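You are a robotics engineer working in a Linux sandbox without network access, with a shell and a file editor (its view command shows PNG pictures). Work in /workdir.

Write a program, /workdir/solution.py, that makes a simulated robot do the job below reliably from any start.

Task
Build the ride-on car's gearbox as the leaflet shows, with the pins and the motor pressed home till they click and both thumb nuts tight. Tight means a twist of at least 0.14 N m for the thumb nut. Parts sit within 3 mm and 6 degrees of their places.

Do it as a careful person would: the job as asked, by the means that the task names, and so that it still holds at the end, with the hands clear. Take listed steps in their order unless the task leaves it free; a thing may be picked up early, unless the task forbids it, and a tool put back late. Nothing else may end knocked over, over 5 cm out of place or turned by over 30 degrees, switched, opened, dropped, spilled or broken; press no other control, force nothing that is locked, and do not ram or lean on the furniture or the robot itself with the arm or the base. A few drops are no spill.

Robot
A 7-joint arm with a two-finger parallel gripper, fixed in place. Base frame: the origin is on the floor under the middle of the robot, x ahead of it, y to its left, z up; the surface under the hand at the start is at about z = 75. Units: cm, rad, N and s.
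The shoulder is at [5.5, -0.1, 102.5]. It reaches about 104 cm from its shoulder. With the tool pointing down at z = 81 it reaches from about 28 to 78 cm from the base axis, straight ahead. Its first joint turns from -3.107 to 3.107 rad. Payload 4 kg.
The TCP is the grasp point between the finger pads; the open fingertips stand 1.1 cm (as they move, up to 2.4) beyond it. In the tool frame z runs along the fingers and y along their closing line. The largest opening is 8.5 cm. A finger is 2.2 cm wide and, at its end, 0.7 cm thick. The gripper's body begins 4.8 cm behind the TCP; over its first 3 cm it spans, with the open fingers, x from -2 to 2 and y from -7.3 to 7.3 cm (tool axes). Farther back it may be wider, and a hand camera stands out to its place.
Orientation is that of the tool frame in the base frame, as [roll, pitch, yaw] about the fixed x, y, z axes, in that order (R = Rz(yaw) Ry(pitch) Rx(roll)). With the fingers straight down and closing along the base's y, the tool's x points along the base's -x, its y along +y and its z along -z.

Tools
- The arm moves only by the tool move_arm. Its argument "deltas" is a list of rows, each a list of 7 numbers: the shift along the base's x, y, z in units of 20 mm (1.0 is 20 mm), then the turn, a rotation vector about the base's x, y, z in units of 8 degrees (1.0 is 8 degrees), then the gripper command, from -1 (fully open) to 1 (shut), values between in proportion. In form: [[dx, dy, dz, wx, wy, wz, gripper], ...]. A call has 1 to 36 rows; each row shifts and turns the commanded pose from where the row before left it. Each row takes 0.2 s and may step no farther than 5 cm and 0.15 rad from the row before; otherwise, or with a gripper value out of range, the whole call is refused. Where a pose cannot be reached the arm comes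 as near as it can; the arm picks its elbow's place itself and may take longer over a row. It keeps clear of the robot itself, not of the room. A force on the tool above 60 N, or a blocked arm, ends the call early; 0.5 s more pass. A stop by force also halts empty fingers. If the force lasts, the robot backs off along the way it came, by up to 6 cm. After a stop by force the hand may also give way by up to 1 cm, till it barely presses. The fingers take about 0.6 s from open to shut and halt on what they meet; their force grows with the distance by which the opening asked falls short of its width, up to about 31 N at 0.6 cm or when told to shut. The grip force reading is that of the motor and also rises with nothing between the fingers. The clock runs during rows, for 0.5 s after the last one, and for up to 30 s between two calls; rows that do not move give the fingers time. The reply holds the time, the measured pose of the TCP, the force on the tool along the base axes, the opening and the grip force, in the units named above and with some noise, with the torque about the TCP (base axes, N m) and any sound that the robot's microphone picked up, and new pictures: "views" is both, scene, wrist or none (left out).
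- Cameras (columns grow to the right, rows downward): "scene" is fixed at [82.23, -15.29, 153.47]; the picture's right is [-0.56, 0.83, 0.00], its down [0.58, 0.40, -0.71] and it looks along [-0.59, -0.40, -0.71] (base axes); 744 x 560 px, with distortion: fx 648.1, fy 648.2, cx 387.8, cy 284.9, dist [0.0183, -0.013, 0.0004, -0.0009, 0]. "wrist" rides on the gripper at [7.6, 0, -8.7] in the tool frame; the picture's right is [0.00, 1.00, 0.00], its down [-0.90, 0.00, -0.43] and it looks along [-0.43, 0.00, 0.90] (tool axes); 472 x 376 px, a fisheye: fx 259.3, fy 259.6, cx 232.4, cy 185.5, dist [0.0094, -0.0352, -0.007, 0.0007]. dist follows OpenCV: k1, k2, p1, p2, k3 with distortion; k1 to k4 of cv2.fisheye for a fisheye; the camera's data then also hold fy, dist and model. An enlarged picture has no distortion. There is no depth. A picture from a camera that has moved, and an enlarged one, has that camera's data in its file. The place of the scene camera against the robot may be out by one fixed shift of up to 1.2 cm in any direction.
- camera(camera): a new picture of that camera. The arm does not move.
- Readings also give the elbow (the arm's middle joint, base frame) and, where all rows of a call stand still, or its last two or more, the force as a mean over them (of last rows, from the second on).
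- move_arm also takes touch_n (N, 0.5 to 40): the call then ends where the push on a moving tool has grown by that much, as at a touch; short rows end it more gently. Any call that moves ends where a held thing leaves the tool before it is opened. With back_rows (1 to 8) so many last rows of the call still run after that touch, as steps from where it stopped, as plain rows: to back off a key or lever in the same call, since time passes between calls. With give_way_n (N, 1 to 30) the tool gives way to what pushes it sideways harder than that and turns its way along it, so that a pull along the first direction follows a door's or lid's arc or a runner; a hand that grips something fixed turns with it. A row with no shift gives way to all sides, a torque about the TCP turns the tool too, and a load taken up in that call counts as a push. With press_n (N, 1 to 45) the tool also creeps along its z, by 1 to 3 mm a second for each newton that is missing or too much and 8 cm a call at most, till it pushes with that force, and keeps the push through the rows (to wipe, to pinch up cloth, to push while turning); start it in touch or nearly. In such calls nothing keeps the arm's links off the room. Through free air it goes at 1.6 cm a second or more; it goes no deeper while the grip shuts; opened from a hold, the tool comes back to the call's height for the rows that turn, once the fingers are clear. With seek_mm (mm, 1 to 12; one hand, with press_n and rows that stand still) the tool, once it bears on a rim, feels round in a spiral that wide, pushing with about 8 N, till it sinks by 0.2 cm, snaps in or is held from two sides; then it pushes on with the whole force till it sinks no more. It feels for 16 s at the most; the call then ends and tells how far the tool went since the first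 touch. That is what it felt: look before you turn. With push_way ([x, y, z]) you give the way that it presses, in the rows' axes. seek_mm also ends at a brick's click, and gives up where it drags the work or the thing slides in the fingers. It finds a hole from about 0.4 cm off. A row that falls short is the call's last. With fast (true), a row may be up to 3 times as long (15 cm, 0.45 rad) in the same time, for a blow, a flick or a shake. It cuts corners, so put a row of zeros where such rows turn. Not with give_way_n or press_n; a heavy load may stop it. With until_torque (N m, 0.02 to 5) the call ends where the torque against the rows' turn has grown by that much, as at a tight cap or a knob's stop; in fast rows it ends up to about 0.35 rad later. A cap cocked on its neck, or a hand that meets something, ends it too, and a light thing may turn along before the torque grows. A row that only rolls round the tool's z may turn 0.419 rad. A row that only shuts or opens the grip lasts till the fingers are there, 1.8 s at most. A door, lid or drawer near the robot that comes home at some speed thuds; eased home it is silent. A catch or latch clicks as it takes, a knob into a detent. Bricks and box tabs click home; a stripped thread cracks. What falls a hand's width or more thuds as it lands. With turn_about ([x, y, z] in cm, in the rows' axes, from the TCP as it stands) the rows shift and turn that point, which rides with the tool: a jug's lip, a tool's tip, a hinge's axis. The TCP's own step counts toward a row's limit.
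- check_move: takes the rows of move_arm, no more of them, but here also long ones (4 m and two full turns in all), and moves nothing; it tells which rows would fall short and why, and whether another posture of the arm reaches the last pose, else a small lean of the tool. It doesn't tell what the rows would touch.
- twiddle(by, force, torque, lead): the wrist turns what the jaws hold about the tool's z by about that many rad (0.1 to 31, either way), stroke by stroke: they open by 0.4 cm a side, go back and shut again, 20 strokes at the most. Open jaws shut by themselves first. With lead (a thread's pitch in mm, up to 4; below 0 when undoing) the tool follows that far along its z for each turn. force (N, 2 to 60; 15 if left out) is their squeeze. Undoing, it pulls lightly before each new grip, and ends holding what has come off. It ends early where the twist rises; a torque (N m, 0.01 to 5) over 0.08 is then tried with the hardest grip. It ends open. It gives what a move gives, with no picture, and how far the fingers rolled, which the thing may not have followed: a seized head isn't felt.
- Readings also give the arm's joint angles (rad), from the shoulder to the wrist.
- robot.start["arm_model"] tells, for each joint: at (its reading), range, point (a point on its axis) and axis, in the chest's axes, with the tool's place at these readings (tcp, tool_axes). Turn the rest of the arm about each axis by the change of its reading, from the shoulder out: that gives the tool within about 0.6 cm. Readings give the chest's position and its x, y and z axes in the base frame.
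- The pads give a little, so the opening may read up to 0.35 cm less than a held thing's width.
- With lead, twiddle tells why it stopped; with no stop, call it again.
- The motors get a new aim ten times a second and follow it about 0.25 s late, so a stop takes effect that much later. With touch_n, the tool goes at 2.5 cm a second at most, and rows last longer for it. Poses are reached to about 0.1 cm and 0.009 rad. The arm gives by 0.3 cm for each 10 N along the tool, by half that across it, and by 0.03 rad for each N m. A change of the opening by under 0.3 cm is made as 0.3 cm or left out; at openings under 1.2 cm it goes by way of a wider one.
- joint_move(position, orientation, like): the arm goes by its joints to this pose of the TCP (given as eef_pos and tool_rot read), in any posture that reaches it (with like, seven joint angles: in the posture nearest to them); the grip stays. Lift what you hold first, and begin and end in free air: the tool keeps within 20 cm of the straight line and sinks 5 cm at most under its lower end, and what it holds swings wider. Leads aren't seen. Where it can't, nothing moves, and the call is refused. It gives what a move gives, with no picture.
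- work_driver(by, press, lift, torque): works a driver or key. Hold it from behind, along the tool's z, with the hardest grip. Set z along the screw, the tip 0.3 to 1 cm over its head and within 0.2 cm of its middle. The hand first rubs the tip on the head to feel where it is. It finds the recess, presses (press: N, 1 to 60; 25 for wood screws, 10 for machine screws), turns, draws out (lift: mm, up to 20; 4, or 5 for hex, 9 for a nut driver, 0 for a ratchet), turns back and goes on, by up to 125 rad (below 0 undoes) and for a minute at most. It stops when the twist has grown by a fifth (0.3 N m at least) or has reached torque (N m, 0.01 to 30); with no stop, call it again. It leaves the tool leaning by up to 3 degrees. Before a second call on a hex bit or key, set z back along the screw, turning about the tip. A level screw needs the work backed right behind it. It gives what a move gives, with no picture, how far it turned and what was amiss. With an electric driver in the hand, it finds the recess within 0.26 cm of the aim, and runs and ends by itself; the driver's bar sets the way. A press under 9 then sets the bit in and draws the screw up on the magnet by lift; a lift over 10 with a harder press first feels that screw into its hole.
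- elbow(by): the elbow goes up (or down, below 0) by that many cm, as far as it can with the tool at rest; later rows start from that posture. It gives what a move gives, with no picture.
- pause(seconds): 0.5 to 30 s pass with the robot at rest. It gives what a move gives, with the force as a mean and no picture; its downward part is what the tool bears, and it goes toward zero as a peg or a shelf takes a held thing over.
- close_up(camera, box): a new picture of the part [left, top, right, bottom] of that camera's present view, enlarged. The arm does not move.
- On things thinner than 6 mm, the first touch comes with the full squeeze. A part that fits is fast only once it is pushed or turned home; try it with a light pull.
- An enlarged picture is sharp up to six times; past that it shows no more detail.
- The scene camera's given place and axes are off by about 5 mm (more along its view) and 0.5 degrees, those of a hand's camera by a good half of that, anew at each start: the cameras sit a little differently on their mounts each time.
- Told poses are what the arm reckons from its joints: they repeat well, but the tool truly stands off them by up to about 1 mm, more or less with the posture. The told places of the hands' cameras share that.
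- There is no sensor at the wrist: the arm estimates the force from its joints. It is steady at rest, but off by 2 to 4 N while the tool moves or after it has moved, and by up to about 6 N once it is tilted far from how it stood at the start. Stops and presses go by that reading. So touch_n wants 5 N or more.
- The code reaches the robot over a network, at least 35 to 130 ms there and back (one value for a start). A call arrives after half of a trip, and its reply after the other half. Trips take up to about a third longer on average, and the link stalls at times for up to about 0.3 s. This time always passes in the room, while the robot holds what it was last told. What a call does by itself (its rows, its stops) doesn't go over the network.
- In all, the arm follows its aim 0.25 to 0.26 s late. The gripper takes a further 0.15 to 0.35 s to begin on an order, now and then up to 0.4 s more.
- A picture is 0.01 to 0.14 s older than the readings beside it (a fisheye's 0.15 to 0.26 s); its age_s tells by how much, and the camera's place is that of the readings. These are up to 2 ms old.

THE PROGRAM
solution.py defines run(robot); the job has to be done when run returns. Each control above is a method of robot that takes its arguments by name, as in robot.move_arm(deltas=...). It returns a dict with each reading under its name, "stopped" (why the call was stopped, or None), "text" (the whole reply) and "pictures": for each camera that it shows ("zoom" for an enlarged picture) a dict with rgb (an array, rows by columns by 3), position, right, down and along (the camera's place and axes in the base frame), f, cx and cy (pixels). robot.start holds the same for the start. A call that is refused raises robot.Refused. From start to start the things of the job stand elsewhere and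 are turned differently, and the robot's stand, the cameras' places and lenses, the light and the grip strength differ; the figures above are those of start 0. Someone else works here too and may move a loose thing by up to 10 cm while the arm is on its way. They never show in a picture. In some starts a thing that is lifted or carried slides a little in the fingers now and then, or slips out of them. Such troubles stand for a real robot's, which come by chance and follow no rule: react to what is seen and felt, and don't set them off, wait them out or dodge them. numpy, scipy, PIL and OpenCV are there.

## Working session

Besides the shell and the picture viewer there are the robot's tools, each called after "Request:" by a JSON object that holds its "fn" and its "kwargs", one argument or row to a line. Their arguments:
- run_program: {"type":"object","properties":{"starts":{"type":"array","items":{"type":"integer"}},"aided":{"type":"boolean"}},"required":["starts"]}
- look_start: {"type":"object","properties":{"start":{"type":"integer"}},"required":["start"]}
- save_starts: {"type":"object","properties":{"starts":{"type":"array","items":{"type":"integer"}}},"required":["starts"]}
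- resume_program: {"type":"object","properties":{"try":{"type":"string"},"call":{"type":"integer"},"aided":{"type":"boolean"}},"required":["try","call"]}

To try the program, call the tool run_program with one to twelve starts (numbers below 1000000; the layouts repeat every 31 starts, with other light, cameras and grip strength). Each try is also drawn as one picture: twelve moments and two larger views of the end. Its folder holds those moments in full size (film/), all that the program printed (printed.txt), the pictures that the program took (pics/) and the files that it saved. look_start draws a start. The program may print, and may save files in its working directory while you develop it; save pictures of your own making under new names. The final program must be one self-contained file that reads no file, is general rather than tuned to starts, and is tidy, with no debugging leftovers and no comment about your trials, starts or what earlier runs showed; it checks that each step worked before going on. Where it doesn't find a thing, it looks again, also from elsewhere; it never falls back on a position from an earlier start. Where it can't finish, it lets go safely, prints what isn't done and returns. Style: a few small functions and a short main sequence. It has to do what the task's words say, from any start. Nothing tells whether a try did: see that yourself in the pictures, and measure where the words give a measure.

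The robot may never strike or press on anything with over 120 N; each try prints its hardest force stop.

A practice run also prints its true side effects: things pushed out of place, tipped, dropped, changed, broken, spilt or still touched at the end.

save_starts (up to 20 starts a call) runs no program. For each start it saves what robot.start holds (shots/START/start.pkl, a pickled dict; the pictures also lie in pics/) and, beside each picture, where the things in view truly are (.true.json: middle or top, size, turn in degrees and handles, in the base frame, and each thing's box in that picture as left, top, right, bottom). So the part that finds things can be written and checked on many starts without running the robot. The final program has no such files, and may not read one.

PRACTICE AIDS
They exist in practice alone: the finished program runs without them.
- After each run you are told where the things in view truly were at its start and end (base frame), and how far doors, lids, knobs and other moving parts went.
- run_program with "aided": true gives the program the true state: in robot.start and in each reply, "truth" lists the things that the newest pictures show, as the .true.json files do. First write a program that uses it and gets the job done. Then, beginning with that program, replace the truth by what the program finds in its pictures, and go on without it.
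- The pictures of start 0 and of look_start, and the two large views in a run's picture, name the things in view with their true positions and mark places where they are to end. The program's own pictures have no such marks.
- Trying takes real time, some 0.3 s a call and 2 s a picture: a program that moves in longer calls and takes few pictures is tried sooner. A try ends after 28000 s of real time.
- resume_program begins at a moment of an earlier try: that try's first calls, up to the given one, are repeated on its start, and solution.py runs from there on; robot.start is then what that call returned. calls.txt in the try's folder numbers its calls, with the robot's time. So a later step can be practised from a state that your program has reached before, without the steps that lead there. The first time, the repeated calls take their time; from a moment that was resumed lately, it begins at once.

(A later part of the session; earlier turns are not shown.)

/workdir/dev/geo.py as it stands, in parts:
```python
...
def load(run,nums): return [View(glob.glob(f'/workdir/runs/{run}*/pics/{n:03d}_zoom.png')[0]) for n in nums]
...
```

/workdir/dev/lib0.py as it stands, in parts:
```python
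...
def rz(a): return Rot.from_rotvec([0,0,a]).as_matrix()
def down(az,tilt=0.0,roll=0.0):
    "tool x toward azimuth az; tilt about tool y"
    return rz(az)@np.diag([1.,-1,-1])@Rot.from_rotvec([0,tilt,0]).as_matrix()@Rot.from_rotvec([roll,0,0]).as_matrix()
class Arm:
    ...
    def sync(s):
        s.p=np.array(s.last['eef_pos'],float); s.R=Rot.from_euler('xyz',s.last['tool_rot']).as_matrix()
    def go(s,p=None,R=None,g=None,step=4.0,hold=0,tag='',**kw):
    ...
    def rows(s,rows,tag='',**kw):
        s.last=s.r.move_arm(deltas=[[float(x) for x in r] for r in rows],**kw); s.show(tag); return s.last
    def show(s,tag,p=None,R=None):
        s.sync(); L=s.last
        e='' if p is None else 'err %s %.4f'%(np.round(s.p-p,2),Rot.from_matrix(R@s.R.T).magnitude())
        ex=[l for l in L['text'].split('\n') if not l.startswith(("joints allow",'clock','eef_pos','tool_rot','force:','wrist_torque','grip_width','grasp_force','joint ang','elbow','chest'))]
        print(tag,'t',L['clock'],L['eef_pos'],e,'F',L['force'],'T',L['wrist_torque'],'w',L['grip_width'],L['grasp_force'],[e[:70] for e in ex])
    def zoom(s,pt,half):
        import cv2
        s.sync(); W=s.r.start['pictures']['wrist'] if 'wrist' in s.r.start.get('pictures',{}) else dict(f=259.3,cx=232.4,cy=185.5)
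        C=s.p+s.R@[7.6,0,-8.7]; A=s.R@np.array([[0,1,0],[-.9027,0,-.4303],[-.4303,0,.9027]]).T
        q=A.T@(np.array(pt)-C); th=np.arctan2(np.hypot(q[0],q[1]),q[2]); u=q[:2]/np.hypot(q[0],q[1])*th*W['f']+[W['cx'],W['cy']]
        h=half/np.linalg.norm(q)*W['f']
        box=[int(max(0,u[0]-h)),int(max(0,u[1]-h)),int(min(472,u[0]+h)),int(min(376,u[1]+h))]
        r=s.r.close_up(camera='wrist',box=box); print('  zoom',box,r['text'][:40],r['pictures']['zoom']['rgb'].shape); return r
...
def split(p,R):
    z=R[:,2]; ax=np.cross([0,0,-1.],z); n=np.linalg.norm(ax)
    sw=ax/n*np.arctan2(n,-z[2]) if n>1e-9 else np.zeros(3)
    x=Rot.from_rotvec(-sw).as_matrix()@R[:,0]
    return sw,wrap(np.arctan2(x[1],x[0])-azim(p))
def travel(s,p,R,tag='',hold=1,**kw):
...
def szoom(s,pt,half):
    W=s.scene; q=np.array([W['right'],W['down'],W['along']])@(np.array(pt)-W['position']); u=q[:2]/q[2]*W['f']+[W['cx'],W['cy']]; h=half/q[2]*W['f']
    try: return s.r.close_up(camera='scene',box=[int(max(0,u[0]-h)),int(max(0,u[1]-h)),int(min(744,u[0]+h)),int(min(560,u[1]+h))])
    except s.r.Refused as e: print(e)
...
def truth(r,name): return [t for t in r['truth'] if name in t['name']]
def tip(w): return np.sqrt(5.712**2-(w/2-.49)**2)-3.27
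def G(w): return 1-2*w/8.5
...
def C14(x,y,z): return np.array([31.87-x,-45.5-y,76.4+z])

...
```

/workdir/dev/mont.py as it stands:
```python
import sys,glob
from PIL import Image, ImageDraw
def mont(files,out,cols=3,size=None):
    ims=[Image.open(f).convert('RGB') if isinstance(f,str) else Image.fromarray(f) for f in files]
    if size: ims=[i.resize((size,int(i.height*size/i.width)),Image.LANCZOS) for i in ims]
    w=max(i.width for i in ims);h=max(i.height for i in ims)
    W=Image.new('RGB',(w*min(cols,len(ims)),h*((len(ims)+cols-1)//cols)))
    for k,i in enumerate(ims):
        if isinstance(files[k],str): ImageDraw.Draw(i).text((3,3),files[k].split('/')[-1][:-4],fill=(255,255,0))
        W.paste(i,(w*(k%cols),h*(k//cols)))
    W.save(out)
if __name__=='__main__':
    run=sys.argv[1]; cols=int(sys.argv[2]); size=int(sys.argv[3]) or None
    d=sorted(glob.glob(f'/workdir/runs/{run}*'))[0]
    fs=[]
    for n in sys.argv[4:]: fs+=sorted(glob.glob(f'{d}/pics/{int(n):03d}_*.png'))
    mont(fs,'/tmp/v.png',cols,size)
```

```bash
cd /workdir; cat > dev/e7.py <<'E'
import sys,os
def down_to(a,p,R,h):
    a.go(p+[0,0,h],R,tag='app')
    for u in (.6,.35,.15,0):
        a.sync(); d=p+[0,0,h*u]-a.p; d[:2]*=.6; a.rows([[*d/2,0,0,0,a.g]],tag='app %s'%np.round(a.p-p,2))
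def tr(a,n):
    print('   TRUTH',[(t['centre'],t['yaw'],t['tilt'],t.get('foot_top_z')) for t in truth(a.r.camera(camera='scene'),n)])
def run(robot):
    sys.stdout=open('log.txt','w',buffering=1)
    k=(int(os.getcwd().split('start')[-1])-14)//31
    a=Arm(robot); a.scene=robot.start['pictures']['scene']
    off=np.array([.7,.7,0])*[0,.12,.24,0][k]
    yaw=-.1449; o=np.array([47.177,-59.302,76.4])+rz(yaw)@[-.5,0,0]; L=3.75+tip(1.1); a.g=G(2.6); R=down(yaw)
    a.travel(o+[0,0,L+12],R); down_to(a,o+[0,0,L],R,1); a.go(g=1,hold=2,tag='shut cover'); a.go(o+[0,0,L+10],hold=1,tag='lifted')
    R=down(-np.pi); b=C14(-.5,0,2.13)+off
    a.travel(b+[0,0,L+8],R); down_to(a,b+[0,0,L+3.6],R,1.2)
    for h in np.arange(3.2,-.5,-.4):
        a.go(b+[0,0,L+h],step=.2,touch_n=8,tag='touch cover %.1f'%h)
        if a.last['stopped']: break
    print('left',a.p[2]-b[2]-L); tr(a,'cover')
    a.go(g=G(2.4),hold=2,tag='open'); a.go(a.p+[0,0,9]); tr(a,'cover'); a.szoom(b,10)
    for j,(o,st) in enumerate((((34.58,-54.028),(-1.6,-3.1)),((63.82,-43.4),(2.4,3.1)))):
        o=np.array([*o,76.4]); L=.5+tip(2.16); R=down(-np.pi/2); a.g=G(3.2)
        a.travel(o+[0,0,L+12],R); down_to(a,o+[0,0,L],R,1); a.go(g=1,hold=2,tag='shut nut'); a.go(o+[0,0,L+12],hold=1,tag='lifted')
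        b=C14(*st,7.1)+off*(1-j); a.travel(b+[0,0,L+3],R); down_to(a,b+[0,0,L+.15],R,1.2)
        a.go(b+[0,0,L-1.5],step=.2,touch_n=6,tag='touch nut'); print('below stud top',b[2]+L-a.p[2]); a.szoom(b,3); tr(a,'nut')
        for n in range(6):
            a.last=robot.twiddle(by=6.28 if n==0 else 31,force=15,torque=.2,lead=[.8,1.0,.8,1.25][k]); a.show('twiddle'); print(a.last['text'][-400:]); print('below stud top',b[2]+L-a.p[2]); tr(a,'nut')
            if a.last['stopped']: break
        a.szoom(b,3); a.g=G(3.2)
        a.go(a.p+[0,0,8])
    o=np.array([11.4,-37.9,76.4]); L=4.6+tip(2.77); R=down(-np.pi); a.g=G(4.2)
    a.travel(o+[0,0,L+12],R); down_to(a,o+[0,0,L],R,3); a.go(g=1,hold=2,tag='shut motor'); a.go(o+[0,0,L+12],hold=1,tag='lifted')
    b=C14(6.701,.05,0)+off; a.travel(b+[0,0,L+10],R); down_to(a,b+[0,0,L+7],R,1.2)
    for h in np.arange(6.5,3,-.3):
        a.go(b+[0,0,L+h],step=.15,touch_n=8,tag='touch motor %.1f'%h)
        if a.last['stopped']: break
    tr(a,'motor')
    for i in range(12):
        a.rows([[0,0,-.075,0,0,0,1]]+[[0]*6+[1]]*2,tag='push %.2f'%(a.p[2]-76.4-L))
        if a.last['force'][2]>32: break
    tr(a,'motor'); a.go(g=G(4),hold=2); a.go(a.p+[0,0,8]); tr(a,'motor'); a.szoom(C14(4,0,6),7)
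E
cat dev/lib0.py dev/e7.py > solution.py
```

```text
(no output)
```

Request:
{"fn": "run_program", "kwargs": {
  "starts": [14,45,76,107],
  "aided": true
}}

```text
start 14: the program ran to its end; ended at 324 s after 120 calls; force stops 0; side effects: none; picture: runs/011_start14/film.png
truly, at the start (base frame, cm): output gear middle [4.0, -57.6, 77.4], turned 93.0 degrees; blue gear middle [33.4, -34.9, 77.7], turned 148.0 degrees; orange gear middle [-0.3, -43.3, 77.7], turned 63.0 degrees; green gear middle [17.0, -57.4, 77.6], turned -75.0 degrees; gearbox cover middle [47.2, -59.3, 78.8], turned -9.0 degrees; steel pin middle [58.2, -39.3, 79.0], turned 180.0 degrees; steel pin middle [54.8, -39.3, 79.0], turned 180.0 degrees; steel pin middle [51.4, -39.3, 79.0], turned 180.0 degrees; steel pin middle [48.0, -39.3, 79.0], turned 180.0 degrees; thumb nut middle [63.8, -43.4, 77.0], turned -102.0 degrees; thumb nut middle [34.6, -54.0, 77.0], turned -15.0 degrees; drive motor middle [11.4, -37.9, 79.7], turned 108.0 degrees; gearbox case middle [31.9, -45.5, 79.9], turned 180.0 degrees; gearbox job board middle [32.0, -45.5, 77.1], turned 180.0 degrees
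truly, at the end (base frame, cm): output gear middle [4.0, -57.6, 77.4], turned 93.0 degrees; blue gear middle [33.4, -34.9, 77.7], turned 148.0 degrees; orange gear middle [-0.3, -43.3, 77.7], turned 63.0 degrees; green gear middle [17.0, -57.4, 77.6], turned -75.0 degrees; gearbox cover middle [31.9, -45.6, 81.0], turned 180.0 degrees; steel pin middle [58.2, -39.3, 79.0], turned 180.0 degrees; steel pin middle [54.8, -39.3, 79.0], turned 180.0 degrees; steel pin middle [51.4, -39.3, 79.0], turned 180.0 degrees; steel pin middle [48.0, -39.3, 79.0], turned 180.0 degrees; thumb nut middle [57.7, -44.3, 77.0], turned -99.0 degrees; thumb nut middle [33.5, -42.4, 82.9], turned -45.0 degrees; drive motor middle [25.2, -45.6, 83.8], turned 107.0 degrees; gearbox case middle [31.9, -45.5, 79.9], turned -180.0 degrees; gearbox job board middle [32.0, -45.5, 77.1], turned 180.0 degrees; toy gearbox leaflet middle [15.0, -73.0, 88.3], turned 180.0 degrees; test button middle [42.0, -70.0, 77.0], slid to -0.0 (shut 0.0, open 0.3)
truly, parts that move: test button slides from 0 (shut) to 3 (open) mm: -0 at the start, -0 to -0 on the way, -0 at the end

start 45: the program ran to its end; ended at 346 s after 121 calls; force stops 0; side effects: none; picture: runs/011_start45/film.png
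truly, at the start (base frame, cm): output gear middle [4.0, -57.6, 77.4], turned 93.0 degrees; blue gear middle [33.4, -34.9, 77.7], turned 148.0 degrees; orange gear middle [-0.3, -43.3, 77.7], turned 63.0 degrees; green gear middle [17.0, -57.4, 77.6], turned -75.0 degrees; gearbox cover middle [47.2, -59.3, 78.8], turned -9.0 degrees; steel pin middle [58.2, -39.3, 79.0], turned 180.0 degrees; steel pin middle [54.8, -39.3, 79.0], turned 180.0 degrees; steel pin middle [51.4, -39.3, 79.0], turned 180.0 degrees; steel pin middle [48.0, -39.3, 79.0], turned 180.0 degrees; thumb nut middle [63.8, -43.4, 77.0], turned -102.0 degrees; thumb nut middle [34.6, -54.0, 77.0], turned -15.0 degrees; drive motor middle [11.4, -37.9, 79.7], turned 108.0 degrees; gearbox case middle [31.9, -45.5, 79.9], turned 180.0 degrees; gearbox job board middle [32.0, -45.5, 77.1], turned 180.0 degrees; toy gearbox leaflet middle [15.0, -73.0, 88.3], turned 180.0 degrees; test button middle [42.0, -70.0, 77.0], slid to -0.0 (shut 0.0, open 0.3)
truly, at the end (base frame, cm): output gear middle [4.0, -57.6, 77.4], turned 93.0 degrees; blue gear middle [33.4, -34.9, 77.7], turned 148.0 degrees; orange gear middle [-0.3, -43.3, 77.7], turned 63.0 degrees; green gear middle [17.0, -57.4, 77.6], turned -75.0 degrees; gearbox cover middle [31.9, -45.5, 81.0], turned 180.0 degrees; steel pin middle [58.2, -39.3, 79.0], turned -180.0 degrees; steel pin middle [54.8, -39.3, 79.0], turned -180.0 degrees; steel pin middle [51.4, -39.3, 79.0], turned -180.0 degrees; steel pin middle [48.0, -39.3, 79.0], turned -180.0 degrees; thumb nut middle [29.5, -48.6, 82.9], turned -133.0 degrees; thumb nut middle [35.2, -42.4, 83.4], turned 168.0 degrees; gearbox case middle [31.9, -45.5, 79.9], turned 180.0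 degrees; gearbox job board middle [32.0, -45.5, 77.1], turned -180.0 degrees; toy gearbox leaflet middle [15.0, -73.0, 88.3], turned 180.0 degrees; test button middle [42.0, -70.0, 77.0], slid to -0.0 (shut 0.0, open 0.3); battery tester middle [42.0, -74.0, 76.5], turned 180.0 degrees
truly, parts that move: test button slides from 0 (shut) to 3 (open) mm: -0 at the start, -0 to -0 on the way, -0 at the end

start 76: the program ran to its end; ended at 325 s after 113 calls; force stops 0; side effects: none; picture: runs/011_start76/film.png
truly, at the start (base frame, cm): output gear middle [4.0, -57.6, 77.4], turned 93.0 degrees; blue gear middle [33.4, -34.9, 77.7], turned 148.0 degrees; orange gear middle [-0.3, -43.3, 77.7], turned 63.0 degrees; green gear middle [17.0, -57.4, 77.6], turned -75.0 degrees; gearbox cover middle [47.2, -59.3, 78.8], turned -9.0 degrees; steel pin middle [58.2, -39.3, 79.0], turned 180.0 degrees; steel pin middle [54.8, -39.3, 79.0], turned 180.0 degrees; steel pin middle [51.4, -39.3, 79.0], turned 180.0 degrees; steel pin middle [48.0, -39.3, 79.0], turned 180.0 degrees; thumb nut middle [63.8, -43.4, 77.0], turned -102.0 degrees; thumb nut middle [34.6, -54.0, 77.0], turned -15.0 degrees; drive motor middle [11.4, -37.9, 79.7], turned 108.0 degrees; gearbox case middle [31.9, -45.5, 79.9], turned 180.0 degrees; gearbox job board middle [32.0, -45.5, 77.1], turned 180.0 degrees
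truly, at the end (base frame, cm): output gear middle [4.0, -57.6, 77.4], turned 93.0 degrees; blue gear middle [33.4, -34.9, 77.7], turned 148.0 degrees; orange gear middle [-0.3, -43.3, 77.7], turned 63.0 degrees; green gear middle [17.0, -57.4, 77.6], turned -75.0 degrees; gearbox cover middle [31.9, -45.5, 81.0], turned -180.0 degrees; steel pin middle [58.2, -39.3, 79.0], turned 180.0 degrees; steel pin middle [54.8, -39.3, 79.0], turned 180.0 degrees; steel pin middle [51.4, -39.3, 79.0], turned 180.0 degrees; steel pin middle [48.0, -39.3, 79.0], turned 180.0 degrees; thumb nut middle [29.5, -48.6, 82.9], turned -131.0 degrees; thumb nut middle [37.0, -43.2, 83.4], turned -21.0 degrees; drive motor middle [25.0, -45.6, 84.2], turned 110.0 degrees; gearbox case middle [31.9, -45.5, 79.9], turned -180.0 degrees; gearbox job board middle [32.0, -45.5, 77.1], turned 180.0 degrees; toy gearbox leaflet middle [15.0, -73.0, 88.3], turned 180.0 degrees; test button middle [42.0, -70.0, 77.0], slid to -0.0 (shut 0.0, open 0.3)
truly, parts that move: test button slides from 0 (shut) to 3 (open) mm: -0 at the start, -0 to -0 on the way, -0 at the end

start 107: the program ran to its end; ended at 501 s after 126 calls; force stops 0; side effects: none; picture: runs/011_start107/film.png
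truly, at the start (base frame, cm): output gear middle [4.0, -57.6, 77.4], turned 93.0 degrees; blue gear middle [33.4, -34.9, 77.7], turned 148.0 degrees; orange gear middle [-0.3, -43.3, 77.7], turned 63.0 degrees; green gear middle [17.0, -57.4, 77.6], turned -75.0 degrees; gearbox cover middle [47.2, -59.3, 78.8], turned -9.0 degrees; steel pin middle [58.2, -39.3, 79.0], turned 180.0 degrees; steel pin middle [54.8, -39.3, 79.0], turned 180.0 degrees; steel pin middle [51.4, -39.3, 79.0], turned 180.0 degrees; steel pin middle [48.0, -39.3, 79.0], turned 180.0 degrees; thumb nut middle [63.8, -43.4, 77.0], turned -102.0 degrees; thumb nut middle [34.6, -54.0, 77.0], turned -15.0 degrees; drive motor middle [11.4, -37.9, 79.7], turned 108.0 degrees; gearbox case middle [31.9, -45.5, 79.9], turned 180.0 degrees; gearbox job board middle [32.0, -45.5, 77.1], turned 180.0 degrees; toy gearbox leaflet middle [15.0, -73.0, 88.3], turned 180.0 degrees
truly, at the end (base frame, cm): output gear middle [4.0, -57.6, 77.4], turned 93.0 degrees; blue gear middle [33.4, -34.9, 77.7], turned 148.0 degrees; orange gear middle [-0.3, -43.3, 77.7], turned 63.0 degrees; green gear middle [17.0, -57.4, 77.6], turned -75.0 degrees; gearbox cover middle [31.9, -45.5, 81.0], turned 180.0 degrees; steel pin middle [58.2, -39.3, 79.0], turned 180.0 degrees; steel pin middle [54.8, -39.3, 79.0], turned 180.0 degrees; steel pin middle [51.4, -39.3, 79.0], turned 180.0 degrees; steel pin middle [48.0, -39.3, 79.0], turned 180.0 degrees; thumb nut middle [29.5, -48.6, 82.9], turned -134.0 degrees; thumb nut middle [33.4, -42.4, 82.9], turned -43.0 degrees; drive motor middle [25.2, -45.5, 83.8], turned 107.0 degrees; gearbox case middle [31.8, -45.5, 79.9], turned -180.0 degrees; gearbox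 job board middle [32.0, -45.5, 77.1], turned 180.0 degrees; toy gearbox leaflet middle [15.0, -73.0, 88.3], turned 180.0 degrees; test button middle [42.0, -70.0, 77.0], slid to -0.0 (shut 0.0, open 0.3)
truly, parts that move: test button slides from 0 (shut) to 3 (open) mm: -0 at the start, -0 to -0 on the way, -0 at the end
```

```bash
cd /workdir; for s in 14 45 76 107; do echo == $s; grep -i 'left\|TRUTH\|twiddle\|below\|push\|stopp\|snap' runs/011_start$s/log.txt | grep -v '^touch\|^app' | sed -e "s/ T \[[^]]*\]//" -e "s/'mean force: [^']*'//" -e 's/ t [0-9.]* / /' | cut -c1-210 | ( [ $s = 14 -o $s = 107 ] && cat || grep -v '^push' | head -24 ); done
```

```text
== 14
left 0.12831513474350764
   TRUTH [([31.8, -45.5, 81.0], -180.0, 0, [78.6, 83.5])]
   TRUTH [([31.9, -45.5, 81.0], -180.0, 0, [78.6, 83.5])]
below stud top 0.6814473508077157
   TRUTH [([63.8, -43.4, 77.0], -102.0, 0, [76.4, 77.7]), ([33.4, -42.4, 83.4], -14.0, 0, [82.8, 84.1])]
twiddle [33.48, -42.4, 85.63]  F [0.5, 2.6, -1.0] w 3.25 0.0 [, 'fingers rolled: 6.283', 'strokes: 4']
below stud top 0.7814473508077242
   TRUTH [([63.8, -43.4, 77.0], -102.0, 0, [76.4, 77.7]), ([33.5, -42.4, 83.3], -14.0, 0, [82.7, 84.0])]
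twiddle [33.52, -42.36, 85.49]  F [-0.6, 1.7, -1.1] w 3.25 0.1 [, 'fingers rolled: 15.533', 'strokes: 6']
below stud top 0.9214473508077248
   TRUTH [([63.8, -43.4, 77.0], -102.0, 0, [76.4, 77.7]), ([33.5, -42.4, 83.1], 176.0, 0, [82.5, 83.8])]
twiddle [33.53, -42.46, 85.26]  F [0.8, 2.5, 0.0] w 3.25 0.1 [, 'fingers rolled: 15.708', 'strokes: 6']
below stud top 1.1514473508077145
   TRUTH [([63.8, -43.4, 77.0], -102.0, 0, [76.4, 77.7]), ([33.5, -42.4, 82.9], -5.0, 0, [82.3, 83.6])]
twiddle [33.54, -42.46, 85.26]  F [-0.3, 3.4, -2.1] w 3.25 0.0 [, 'fingers rolled: 0.489', 'strokes: 2', 'stopped: the twist at the wrist rose to the torque asked for']
stopped: the twist at the wrist rose to the torque asked for
below stud top 1.1514473508077145
   TRUTH [([63.8, -43.4, 77.0], -102.0, 0, [76.4, 77.7]), ([33.5, -42.4, 82.9], -44.0, 0, [82.3, 83.6])]
below stud top 0.5514473508077202
   TRUTH [([57.7, -44.3, 77.0], -99.0, 0, [76.4, 77.7]), ([33.5, -42.4, 82.9], -44.0, 0, [82.3, 83.6])]
twiddle [29.44, -48.64, 85.86]  F [1.4, 3.1, -0.7] w 0.0 27.5 [, 'fingers rolled: 0.0', 'strokes: 0', 'stopped: the jaws are shut, and hold nothing']
stopped: the jaws are shut, and hold nothing
below stud top 0.5514473508077202
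   TRUTH [([57.7, -44.3, 77.0], -99.0, 0, [76.4, 77.7]), ([33.5, -42.4, 82.9], -44.0, 0, [82.3, 83.6])]
   TRUTH [([25.2, -45.6, 83.8], 108.0, 0, [80.5, 87.2])]
push 4.12 [25.19, -45.6, 87.48]  F [1.1, 2.1, 0.2] w 2.79 39.0 []
push 4.11 [25.19, -45.6, 87.47]  F [0.9, 2.3, 2.4] w 2.79 39.2 []
push 4.10 [25.19, -45.6, 87.47]  F [0.7, 2.7, 4.2] w 2.79 38.7 []
push 4.10 [25.19, -45.6, 87.47]  F [0.5, 3.7, 7.8] w 2.79 38.5 []
push 4.10 [25.19, -45.61, 87.47]  F [0.2, 4.4, 9.8] w 2.79 39.4 []
push 4.10 [25.19, -45.61, 87.47]  F [-0.1, 5.3, 13.6] w 2.79 38.9 []
push 4.10 [25.19, -45.61, 87.47]  F [-0.2, 5.9, 15.5] w 2.79 39.0 []
push 4.10 [25.19, -45.61, 87.46]  F [-0.6, 7.0, 19.2] w 2.79 39.0 []
push 4.09 [25.19, -45.61, 87.46]  F [-0.7, 7.7, 21.0] w 2.79 38.7 []
push 4.09 [25.21, -45.6, 87.23]  F [-0.2, 8.2, 23.6] w 2.75 38.2 []
push 3.86 [25.21, -45.6, 87.23]  F [-0.5, 8.7, 25.7] w 2.75 38.2 []
push 3.86 [25.23, -45.6, 86.96]  F [-2.7, 9.9, 22.7] w 2.75 39.0 []
   TRUTH [([25.2, -45.6, 83.8], 107.0, 0, [80.4, 87.1])]
   TRUTH [([25.2, -45.6, 83.8], 107.0, 0, [80.5, 87.2])]
== 45
left 0.06831513474351958
   TRUTH [([31.8, -45.5, 81.0], 180.0, 0, [78.6, 83.5])]
   TRUTH [([31.8, -45.5, 81.0], 180.0, 0, [78.6, 83.5])]
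below stud top 0.02144735080771909
   TRUTH [([63.8, -43.4, 77.0], -102.0, 0, [76.4, 77.7]), ([33.6, -42.2, 84.1], -15.0, 0, [83.5, 84.8])]
twiddle [33.71, -42.31, 86.72]  F [-0.7, 1.1, 0.0] w 0.0 29.2 [, 'fingers rolled: 2.967', 'strokes: 2', 'stopped: the grip shut on nothing']
stopped: the grip shut on nothing
below stud top -0.3085526491922792
   TRUTH [([63.8, -43.4, 77.0], -102.0, 0, [76.4, 77.7]), ([34.8, -42.5, 83.4], 166.0, 90, [81.8, 84.9])]
below stud top 1.2314473508077128
   TRUTH [([29.5, -48.6, 83.4], -105.0, 0, [82.8, 84.1]), ([34.8, -42.5, 83.4], 166.0, 90, [81.8, 85.0])]
twiddle [29.49, -48.62, 85.23]  F [-2.0, 0.3, 1.6] w 3.24 0.1 [, 'fingers rolled: 6.283', 'strokes: 4']
below stud top 1.1814473508077157
   TRUTH [([29.5, -48.6, 83.3], -104.0, 0, [82.7, 84.0]), ([34.8, -42.4, 83.4], 167.0, 90, [81.8, 84.9])]
twiddle [29.59, -48.54, 85.25]  F [-0.6, 1.4, 2.0] w 3.24 0.1 [, 'fingers rolled: 15.533', 'strokes: 6']
below stud top 1.1614473508077197
   TRUTH [([29.5, -48.6, 83.1], 86.0, 0, [82.5, 83.8]), ([35.0, -42.5, 83.4], 167.0, 90, [81.9, 84.9])]
twiddle [29.56, -48.57, 85.45]  F [0.9, 0.6, 1.6] w 3.24 0.2 [, 'fingers rolled: 15.708', 'strokes: 6']
below stud top 0.9614473508077168
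   TRUTH [([29.5, -48.6, 82.9], -94.0, 0, [82.3, 83.6]), ([35.1, -42.5, 83.4], 166.0, 90, [81.9, 84.9])]
twiddle [29.55, -48.59, 85.5]  F [-2.1, 1.9, 2.4] w 3.24 0.0 [, 'fingers rolled: 0.471', 'strokes: 2', 'stopped: the twist at the wrist rose to the torque asked for']
stopped: the twist at the wrist rose to the torque asked for
below stud top 0.9114473508077197
   TRUTH [([29.5, -48.6, 82.9], -133.0, 0, [82.3, 83.6]), ([35.1, -42.5, 83.4], 167.0, 90, [81.9, 84.9])]
== 76
left 1.5883151347435156
   TRUTH [([32.0, -45.4, 82.5], 180.0, 0, [80.0, 85.1])]
   TRUTH [([31.8, -45.5, 81.0], -180.0, 0, [78.6, 83.5])]
below stud top 0.001447350807723069
   TRUTH [([63.8, -43.4, 77.0], -102.0, 0, [76.4, 77.7]), ([33.6, -42.2, 84.1], -15.0, 0, [83.5, 84.8])]
twiddle [33.62, -42.3, 86.65]  F [0.6, -0.7, -0.3] w 0.0 27.7 [, 'fingers rolled: 2.967', 'strokes: 2', 'stopped: the grip shut on nothing']
stopped: the grip shut on nothing
below stud top -0.23855264919228603
   TRUTH [([63.8, -43.4, 77.0], -102.0, 0, [76.4, 77.7]), ([36.9, -43.1, 83.4], -20.0, 90, [82.3, 84.5])]
below stud top 0.741447350807718
   TRUTH [([29.5, -48.6, 83.4], -103.0, 0, [82.8, 84.1]), ([36.9, -43.2, 83.4], -20.0, 90, [82.2, 84.6])]
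twiddle [29.46, -48.52, 85.63]  F [0.1, -1.0, 0.6] w 3.25 0.0 [, 'fingers rolled: 6.283', 'strokes: 4']
below stud top 0.7814473508077242
   TRUTH [([29.5, -48.6, 83.3], -103.0, 0, [82.7, 84.0]), ([36.9, -43.2, 83.4], -21.0, 90, [82.2, 84.6])]
twiddle [29.55, -48.49, 85.51]  F [0.9, -0.7, 1.2] w 3.25 0.2 [, 'fingers rolled: 15.533', 'strokes: 6']
below stud top 0.9014473508077145
   TRUTH [([29.5, -48.6, 83.1], 86.0, 0, [82.5, 83.8]), ([36.9, -43.1, 83.4], -21.0, 90, [82.2, 84.7])]
twiddle [29.44, -48.49, 85.45]  F [-0.2, -0.6, 0.9] w 3.25 0.0 [, 'fingers rolled: 15.708', 'strokes: 6']
below stud top 0.9614473508077168
   TRUTH [([29.5, -48.6, 82.9], -95.0, 0, [82.3, 83.6]), ([37.0, -43.2, 83.4], -21.0, 90, [82.3, 84.5])]
twiddle [29.43, -48.53, 85.46]  F [0.8, -0.9, 0.7] w 3.25 0.0 [, 'fingers rolled: 0.489', 'strokes: 2', 'stopped: the twist at the wrist rose to the torque asked for']
stopped: the twist at the wrist rose to the torque asked for
below stud top 0.9514473508077259
   TRUTH [([29.5, -48.6, 82.9], -131.0, 0, [82.3, 83.6]), ([37.0, -43.2, 83.4], -21.0, 90, [82.2, 84.6])]
== 107
left 0.10831513474351162
   TRUTH [([32.0, -45.5, 81.0], -180.0, 0, [78.6, 83.5])]
   TRUTH [([32.0, -45.5, 81.0], -180.0, 0, [78.6, 83.5])]
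below stud top 0.8414473508077265
   TRUTH [([63.8, -43.4, 77.0], -102.0, 0, [76.4, 77.7]), ([33.5, -42.4, 83.4], -15.0, 0, [82.8, 84.1])]
twiddle [33.48, -42.39, 85.57]  F [1.0, -0.6, 0.4] w 3.25 0.0 [, 'fingers rolled: 6.283', 'strokes: 4']
below stud top 0.8414473508077265
   TRUTH [([63.8, -43.4, 77.0], -102.0, 0, [76.4, 77.7]), ([33.5, -42.4, 83.3], -14.0, 0, [82.7, 84.0])]
twiddle [33.4, -42.4, 85.46]  F [-0.4, -0.4, 1.8] w 3.25 0.0 [, 'fingers rolled: 15.533', 'strokes: 6']
below stud top 0.9514473508077259
   TRUTH [([63.8, -43.4, 77.0], -102.0, 0, [76.4, 77.7]), ([33.5, -42.4, 83.1], 176.0, 0, [82.5, 83.8])]
twiddle [33.48, -42.33, 85.27]  F [0.6, -1.5, -0.1] w 3.25 0.1 [, 'fingers rolled: 15.708', 'strokes: 6']
below stud top 1.1414473508077236
   TRUTH [([63.8, -43.4, 77.0], -102.0, 0, [76.4, 77.7]), ([33.5, -42.4, 82.9], -5.0, 0, [82.3, 83.6])]
twiddle [33.44, -42.36, 85.3]  F [0.8, -1.6, -2.2] w 3.25 0.2 [, 'fingers rolled: 0.489', 'strokes: 2', 'stopped: the twist at the wrist rose to the torque asked for']
stopped: the twist at the wrist rose to the torque asked for
below stud top 1.1114473508077225
   TRUTH [([63.8, -43.4, 77.0], -102.0, 0, [76.4, 77.7]), ([33.5, -42.4, 82.9], -43.0, 0, [82.3, 83.6])]
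below stud top 0.7314473508077128
   TRUTH [([29.5, -48.6, 83.4], -104.0, 0, [82.8, 84.1]), ([33.5, -42.4, 82.9], -43.0, 0, [82.3, 83.6])]
twiddle [29.48, -48.62, 85.67]  F [0.3, -1.1, 0.5] w 3.25 0.1 [, 'fingers rolled: 6.283', 'strokes: 4']
below stud top 0.741447350807718
   TRUTH [([29.5, -48.6, 83.3], -104.0, 0, [82.7, 84.0]), ([33.5, -42.4, 82.9], -43.0, 0, [82.3, 83.6])]
twiddle [29.47, -48.62, 85.52]  F [0.0, -0.7, 1.6] w 3.25 0.0 [, 'fingers rolled: 15.533', 'strokes: 6']
below stud top 0.8914473508077236
   TRUTH [([29.5, -48.6, 83.1], 85.0, 0, [82.5, 83.8]), ([33.5, -42.4, 82.9], -43.0, 0, [82.3, 83.6])]
twiddle [29.42, -48.64, 85.5]  F [2.0, -1.8, -0.3] w 3.25 0.1 [, 'fingers rolled: 15.708', 'strokes: 6']
below stud top 0.9114473508077197
   TRUTH [([29.5, -48.6, 82.9], -95.0, 0, [82.3, 83.6]), ([33.5, -42.4, 82.9], -43.0, 0, [82.3, 83.6])]
twiddle [29.46, -48.67, 85.5]  F [-0.3, 0.1, 0.6] w 3.25 0.1 [, 'fingers rolled: 0.489', 'strokes: 2', 'stopped: the twist at the wrist rose to the torque asked for']
stopped: the twist at the wrist rose to the torque asked for
below stud top 0.9114473508077197
   TRUTH [([29.5, -48.6, 82.9], -134.0, 0, [82.3, 83.6]), ([33.4, -42.4, 82.9], -43.0, 0, [82.3, 83.6])]
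   TRUTH [([25.2, -45.5, 83.9], 107.0, 0, [80.6, 87.3])]
push 4.15 [25.2, -45.62, 87.52]  F [1.7, 1.3, 1.7] w 2.81 28.1 []
push 4.15 [25.19, -45.64, 87.5]  F [1.2, 2.5, 5.6] w 2.81 28.0 []
push 4.13 [25.18, -45.63, 87.5]  F [1.9, 1.8, 6.7] w 2.81 27.7 []
push 4.13 [25.2, -45.65, 87.49]  F [0.0, 3.4, 10.9] w 2.81 27.3 []
push 4.12 [25.19, -45.66, 87.48]  F [1.5, 3.2, 12.3] w 2.81 27.8 []
push 4.11 [25.2, -45.66, 87.48]  F [0.3, 3.3, 15.8] w 2.81 28.0 []
push 4.11 [25.19, -45.64, 87.39]  F [1.4, 5.0, 17.0] w 2.81 27.7 [, 'heard: snap']
push 4.02 [25.19, -45.65, 87.39]  F [-0.6, 6.4, 20.8] w 2.81 27.9 []
push 4.02 [25.2, -45.65, 87.39]  F [0.4, 7.6, 22.8] w 2.81 28.2 []
push 4.02 [25.24, -45.65, 87.1]  F [0.2, 6.7, 21.2] w 2.76 27.4 []
push 3.73 [25.24, -45.64, 87.1]  F [0.9, 5.5, 21.9] w 2.76 28.2 []
push 3.73 [25.22, -45.61, 86.78]  F [1.2, 5.0, 20.4] w 2.76 27.5 []
   TRUTH [([25.2, -45.6, 83.8], 107.0, 0, [80.4, 87.1])]
   TRUTH [([25.2, -45.5, 83.8], 107.0, 0, [80.5, 87.2])]
```

```bash
cd /workdir; for s in 14 45 76 107; do echo == $s; grep -A40 'shut motor' runs/011_start$s/log.txt | grep -v '^app' | sed -e "s/ T \[[^]]*\]//" -e "s/'mean force: [^']*'//" -e 's/ t [0-9.]* / /' | cut -c1-170 | ( [ $s = 14 -o $s = 107 ] && grep -v '^push' | tail -6 || cat ) | head -26; done; ls runs/011_start14/pics | tail -3;  python3 - <<'E'
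import sys,glob; sys.path.insert(0,'/workdir/dev')
from mont import mont
mont([sorted(glob.glob(f'/workdir/runs/011_start{s}/pics/*zoom.png'))[-1] for s in (14,45,76,107)],'/tmp/v.png',2,600)
E
```

```text
== 14
touch motor 3.5 [25.19, -45.58, 87.49] err [ 0.02 -0.03  0.62] 0.0028 F [1.7, 1.9, -3.1] w 2.79 38.5 ['heard: snap', 'stopped in row 5: the force on the tool changed by a
   TRUTH [([25.2, -45.6, 83.8], 108.0, 0, [80.5, 87.2])]
   TRUTH [([25.2, -45.6, 83.8], 107.0, 0, [80.4, 87.1])]
 [25.26, -45.61, 86.97] err [ 0.03 -0.01  0.01] 0.0020 F [1.8, 2.0, -1.5] w 3.95 0.0 []
 [25.17, -45.63, 93.76] err [-0.09 -0.02 -1.21] 0.0103 F [-0.2, 2.9, -4.0] w 3.95 0.0 []
   TRUTH [([25.2, -45.6, 83.8], 107.0, 0, [80.5, 87.2])]
== 45
shut motor [11.36, -37.95, 83.37] err [0.   0.02 0.01] 0.0000 F [0.2, 1.2, 1.4] w 2.81 36.5 []
lifted [11.39, -37.9, 95.38] err [-0.01  0.    0.01] 0.0014 F [1.2, -0.1, 1.6] w 0.0 27.0 ['stopped in row 5: the held thing left the tool; the commanded pose is ']
 [25.27, -45.49, 93.39] err [ 0.02 -0.02  0.02] 0.0034 F [-0.9, 0.9, 1.4] w 0.0 27.5 ['heard: thud, thud']
touch motor 6.5 [25.25, -45.44, 89.88] err [-0.    0.03  0.01] 0.0000 F [0.4, -0.2, 5.1] w 0.0 28.0 []
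touch motor 6.2 [25.28, -45.46, 89.52] err [ 0.03  0.01 -0.05] 0.0000 F [-0.1, 0.0, 4.7] w 0.0 27.9 []
touch motor 5.9 [25.27, -45.48, 89.3] err [ 0.02 -0.01  0.03] 0.0000 F [-0.6, 0.4, 4.6] w 0.0 27.5 []
touch motor 5.6 [25.27, -45.53, 89.04] err [ 0.02 -0.06  0.07] 0.0000 F [-0.2, -0.1, 2.8] w 0.0 27.5 []
touch motor 5.3 [25.21, -45.47, 88.65] err [-0.04 -0.   -0.02] 0.0000 F [-0.5, 0.1, 2.3] w 0.0 27.8 []
touch motor 5.0 [25.22, -45.49, 88.37] err [-0.03 -0.02 -0.  ] 0.0000 F [-0.7, -0.7, 1.9] w 0.0 28.0 []
touch motor 4.7 [25.27, -45.39, 88.03] err [ 0.02  0.08 -0.04] 0.0000 F [-1.9, -1.5, 2.7] w 0.0 27.4 []
touch motor 4.4 [25.23, -45.53, 87.83] err [-0.02 -0.06  0.06] 0.0000 F [-2.0, 0.1, 2.6] w 0.0 27.5 []
touch motor 4.1 [25.29, -45.4, 87.42] err [ 0.04  0.07 -0.05] 0.0000 F [-0.6, 0.6, 2.8] w 0.0 27.4 []
touch motor 3.8 [25.22, -45.46, 87.17] err [-0.03  0.01 -0.  ] 0.0000 F [0.2, 1.3, 3.8] w 0.0 27.6 []
touch motor 3.5 [25.21, -45.49, 86.91] err [-0.04 -0.02  0.04] 0.0000 F [1.2, 1.7, 4.0] w 0.0 27.4 []
touch motor 3.2 [25.28, -45.46, 86.52] err [ 0.03  0.01 -0.05] 0.0000 F [1.0, 1.3, 3.3] w 0.0 27.6 []
   TRUTH [([20.2, 2.4, 6.0], 164.0, 90, [4.3, 7.6])]
push 3.15 [25.3, -45.44, 86.44]  F [0.8, 1.2, 3.3] w 0.0 27.4 []
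push 3.07 [25.3, -45.47, 86.23]  F [1.5, 1.5, 3.4] w 0.0 27.2 []
push 2.86 [25.3, -45.48, 86.12]  F [1.0, 1.6, 3.5] w 0.0 27.6 []
push 2.75 [25.33, -45.48, 85.92]  F [1.9, 2.0, 2.6] w 0.0 28.2 []
push 2.55 [25.33, -45.48, 85.82]  F [1.7, 2.0, 2.8] w 0.0 28.0 []
push 2.45 [25.3, -45.47, 85.63]  F [0.8, 2.1, 2.6] w 0.0 28.0 []
push 2.26 [25.31, -45.48, 85.52]  F [0.5, 2.0, 2.3] w 0.0 27.5 []
push 2.15 [25.33, -45.48, 85.31]  F [0.2, 1.3, 1.9] w 0.0 27.7 []
push 1.94 [25.31, -45.49, 85.23]  F [0.4, 1.3, 1.4] w 0.0 27.8 []
push 1.86 [25.3, -45.48, 85.01]  F [0.5, 2.0, 1.3] w 0.0 27.4 []
== 76
shut motor [11.39, -37.88, 83.44] err [0.01 0.01 0.03] 0.0020 F [0.2, -1.3, 1.8] w 2.8 34.5 []
lifted [11.38, -37.93, 95.33] err [-0.02 -0.03 -0.04] 0.0020 F [0.4, -1.0, -1.0] w 2.8 34.7 []
 [25.39, -45.4, 93.36] err [ 0.05 -0.02 -0.01] 0.0026 F [-1.3, -1.0, -0.8] w 2.8 35.1 []
touch motor 6.5 [25.3, -45.34, 89.81] err [-0.04  0.04 -0.06] 0.0000 F [0.6, 0.1, 1.9] w 2.8 34.6 []
touch motor 6.2 [25.33, -45.38, 89.6] err [-0.01  0.    0.03] 0.0000 F [0.5, 0.3, 2.0] w 2.8 34.8 []
touch motor 5.9 [25.33, -45.36, 89.27] err [-0.01  0.02 -0.  ] 0.0000 F [0.5, 0.8, 1.6] w 2.8 35.0 []
touch motor 5.6 [25.37, -45.41, 88.99] err [ 0.03 -0.03  0.02] 0.0000 F [0.5, 0.7, 1.7] w 2.8 34.4 []
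touch motor 5.3 [25.38, -45.38, 88.62] err [ 0.04  0.   -0.05] 0.0000 F [0.1, 0.4, 1.9] w 2.8 35.0 []
touch motor 5.0 [25.31, -45.35, 88.46] err [-0.03  0.03  0.09] 0.0028 F [1.1, 0.0, 4.1] w 2.8 35.0 []
touch motor 4.7 [25.27, -45.33, 88.46] err [-0.07  0.05  0.39] 0.0038 F [0.3, 0.6, 3.3] w 2.8 34.9 ['stopped in row 3: the force on the tool changed by as much as was ask
   TRUTH [([25.3, -45.4, 84.8], 108.0, 0, [81.4, 88.2])]
push 5.09 [25.27, -45.34, 88.46]  F [0.2, 0.6, 5.4] w 2.8 34.7 []
push 5.09 [25.26, -45.34, 88.45]  F [-0.2, 1.5, 9.1] w 2.8 35.1 []
push 5.08 [25.26, -45.35, 88.45]  F [-0.4, 1.9, 10.9] w 2.8 34.5 []
push 5.08 [25.26, -45.35, 88.46]  F [-0.7, 2.6, 14.6] w 2.8 35.3 []
push 5.09 [25.26, -45.36, 88.45]  F [-0.9, 3.1, 16.5] w 2.8 34.8 []
push 5.08 [25.25, -45.38, 88.44]  F [-1.2, 3.7, 19.9] w 2.8 35.1 []
push 5.07 [25.21, -45.41, 88.42]  F [-1.7, 3.7, 21.3] w 2.8 35.0 []
push 5.05 [25.2, -45.42, 88.41]  F [-1.8, 3.4, 23.5] w 2.8 34.8 []
push 5.04 [25.19, -45.44, 88.39]  F [-2.3, 4.3, 27.1] w 2.8 34.6 []
push 5.02 [25.18, -45.45, 88.37]  F [-2.4, 4.6, 28.6] w 2.8 34.9 []
push 5.00 [25.18, -45.48, 88.28]  F [-2.5, 4.7, 29.4] w 2.8 34.8 []
push 4.91 [25.19, -45.47, 88.16]  F [-3.1, 3.7, 30.1] w 2.8 34.9 []
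   TRUTH [([25.3, -45.5, 84.7], 108.0, 3, [81.3, 88.2])]
 [25.26, -45.51, 88.17] err [ 0.07 -0.04  0.01] 0.0022 F [0.0, -0.2, 1.7] w 4.0 0.2 []
 [25.24, -45.37, 94.75] err [-0.02  0.14 -1.42] 0.0097 F [-0.9, -1.0, 0.1] w 4.0 0.1 []
== 107
touch motor 3.5 [25.18, -45.56, 87.52] err [ 0.01 -0.01  0.65] 0.0028 F [1.6, 1.3, 0.2] w 2.81 28.1 ['stopped in row 5: the force on the tool changed by as much as was as
   TRUTH [([25.2, -45.5, 83.9], 107.0, 0, [80.6, 87.3])]
   TRUTH [([25.2, -45.6, 83.8], 107.0, 0, [80.4, 87.1])]
 [25.18, -45.57, 86.8] err [-0.04  0.04  0.02] 0.0022 F [1.0, 0.5, -1.1] w 4.0 0.1 []
 [25.21, -45.55, 93.72] err [ 0.03  0.02 -1.08] 0.0028 F [0.9, -0.5, 0.2] w 4.0 0.0 []
   TRUTH [([25.2, -45.5, 83.8], 107.0, 0, [80.5, 87.2])]
134_scene.png
135_zoom.json
135_zoom.png
```

View /tmp/v.png

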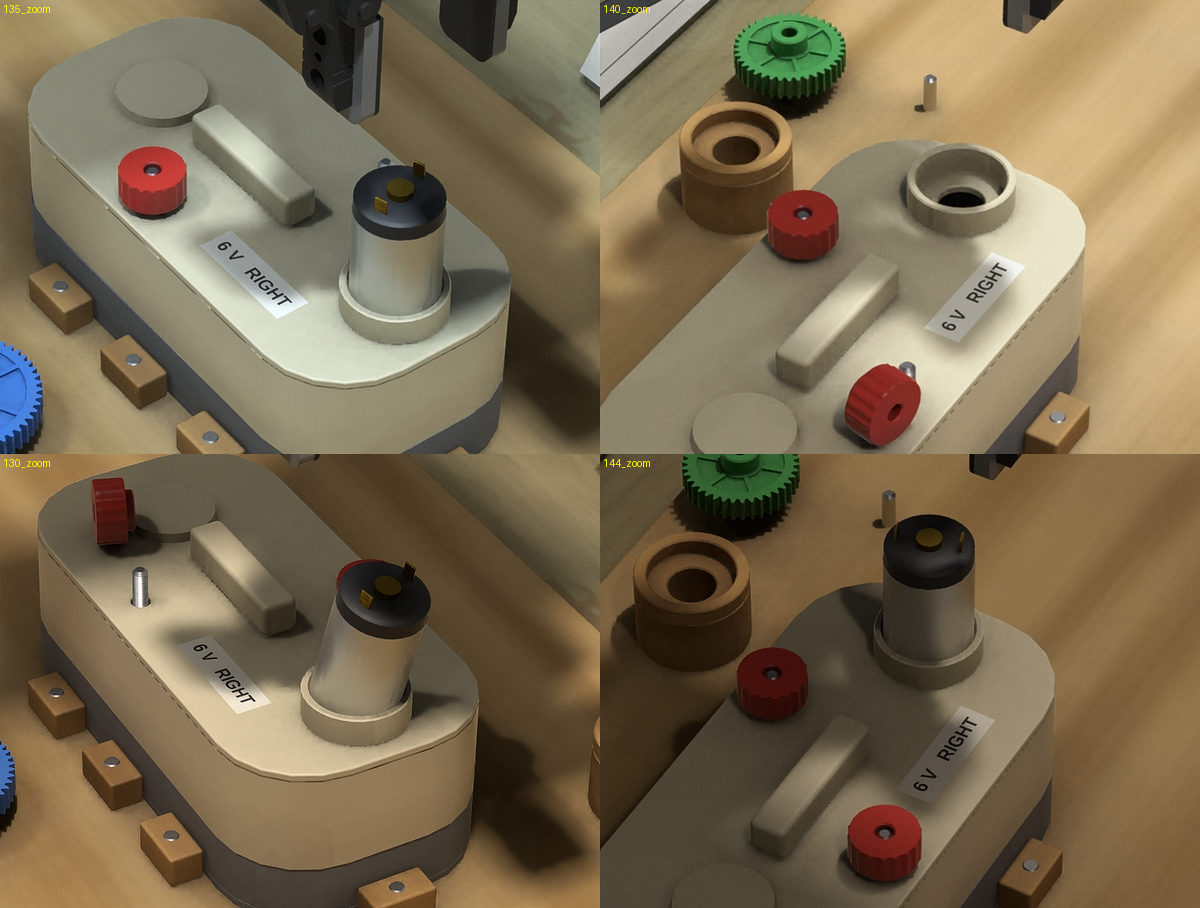

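```bash
cd /workdir
ls runs/009_start14 runs/011_start45; grep -n -i 'left the tool' -r runs/011_start45/*.txt | cut -c1-400 | head -3; sed -n 1,3p runs/011_start45/calls.txt | cut -c1-300; grep -h -i 'push\|press\|twist' runs/009_start14/*.txt | grep -v '^[0-9]' | sed -e "s/ T \[[^]]*\]//" -e "s/'mean force: [^']*'//" -e 's/ t [0-9.]* / /' | cut -c1-130 | head -50; python3 - <<'E'
import pickle,numpy as np
for s in (0,6,14):
    d=pickle.load(open(f'/workdir/shots/{s}/start.pkl','rb')); print(d['eef_pos'],d['tool_rot'],d['joint angles'],d['chest position'], np.round(d['arm_model']['point'][:2],2).tolist())
print(d.keys()); print(d['arm_model']['range']); print({k:(v if k!='rgb' else 0) for k,v in d['pictures']['wrist'].items()})
E
```

```text
runs/009_start14:
calls.txt
film
film.png
log.txt
pics
printed.txt
solution.py

runs/011_start45:
calls.txt
film
film.png
log.txt
pics
printed.txt
solution.py
runs/011_start45/log.txt:152:lifted t 303.5 [11.39, -37.9, 95.38] err [-0.01  0.    0.01] 0.0014 F [1.2, -0.1, 1.6] T [-0.04, 0.29, 0.0] w 0.0 27.0 ['stopped in row 5: the held thing left the tool; the commanded pose is ']
1 5.0 s move_arm
2 6.5 s move_arm
3 7.3 s move_arm
twist [32.62, -46.6, 81.89]  F [0.0, 1.3, 1.9] w 1.27 38.8 []
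twist [32.61, -46.59, 81.89]  F [1.6, 3.1, 1.6] w 1.27 38.2 []
twist [32.62, -46.59, 81.89]  F [-0.1, 1.9, 6.0] w 1.27 38.6 []
twist [32.64, -46.61, 81.89]  F [-1.4, 3.1, 6.1] w 1.27 39.2 []
twist [32.62, -46.6, 81.89]  F [-2.2, 2.1, 7.4] w 1.27 38.6 []
twist [32.62, -46.61, 81.89]  F [-0.2, 5.5, 9.7] w 1.27 38.5 []
twist [27.61, -45.92, 84.05]  F [0.3, 3.3, -1.5] w 1.27 38.7 []
twist [27.56, -45.99, 83.97]  F [0.6, 1.1, -0.2] w 1.27 39.0 []
twist [27.62, -45.91, 83.85]  F [0.4, 0.0, -0.4] w 1.27 38.4 []
twist [27.53, -45.93, 83.72]  F [0.8, 0.0, -1.8] w 1.27 38.7 []
twist [27.6, -46.01, 83.72]  F [0.5, 1.1, 0.8] w 1.27 38.4 []
twist [27.6, -46.0, 83.72]  F [0.3, 1.6, 2.5] w 1.27 38.7 []
[11.95, -45.61, 103.95] [3.141, 0.0, 3.14] [-1.442, 0.372, 0.003, 1.415, -0.002, 1.354, -1.696] [-0.01, 0.0, 102.51] [[6.0, 0.0, -12.84], [5.47, -0.07, 0.0]]
[27.53, -38.44, 106.58] [-3.141, 0.0, 3.142] [-1.054, 0.314, 0.012, 1.415, -0.003, 1.412, -2.075] [0.0, 0.02, 102.48] [[6.0, 0.0, -12.84], [5.53, -0.26, 0.0]]
[42.89, -20.02, 106.15] [3.141, 0.0, 3.14] [0.021, 0.302, 0.716, 1.513, -0.199, 1.401, -2.436] [-0.0, -0.0, 102.48] [[6.0, 0.0, -12.84], [6.01, -0.54, 0.0]]
dict_keys(['stopped', 'text', 'clock', 'eef_pos', 'tool_rot', 'force', 'wrist_torque', 'grip_width', 'grasp_force', 'joint angles', 'elbow', 'chest position', 'chest axes', 'pictures', 'arm_model'])
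[[-3.05433, 3.05433], [-2.19911, 2.19911], [-3.05433, 3.05433], [0.03491, 2.53073], [-3.05433, 3.05433], [-2.04204, 2.04204], [-3.05433, 3.05433]]
{'position': array([ 35.26, -19.98, 114.84]), 'right': array([5.e-04, 1.e+00, 5.e-04]), 'down': array([ 9.027e-01, -6.000e-04,  4.302e-01]), 'along': array([ 4.302e-01,  2.000e-04, -9.027e-01]), 'f': 259.3, 'cx': 232.4, 'cy': 185.5, 'fy': 259.6, 'dist': array([ 0.0094, -0.0352, -0.007 ,  0.0007]), 'model': 'fisheye', 'age_s': 0.249, 'rgb': 0}
```

```bash
cd /workdir; python3 - <<'E'
import sys,glob; sys.path.insert(0,'/workdir/dev')
from mont import mont
f=lambda r,n:glob.glob(f'/workdir/runs/{r}/pics/{n:03d}_zoom.png')[0]
a=sorted(glob.glob('/workdir/runs/006_start19/pics/*zoom.png')); b=sorted(glob.glob('/workdir/runs/006_start13/pics/*zoom.png')); c=sorted(glob.glob('/workdir/runs/006_start8/pics/*zoom.png')); d=sorted(glob.glob('/workdir/runs/006_start14/pics/*zoom.png'))
print(len(a),len(b),len(c),len(d))
mont(a[:4]+b[:3]+c[:3]+d[::3][:10],'/tmp/v.png',5,300)
E
```

```text
4 4 4 32
```

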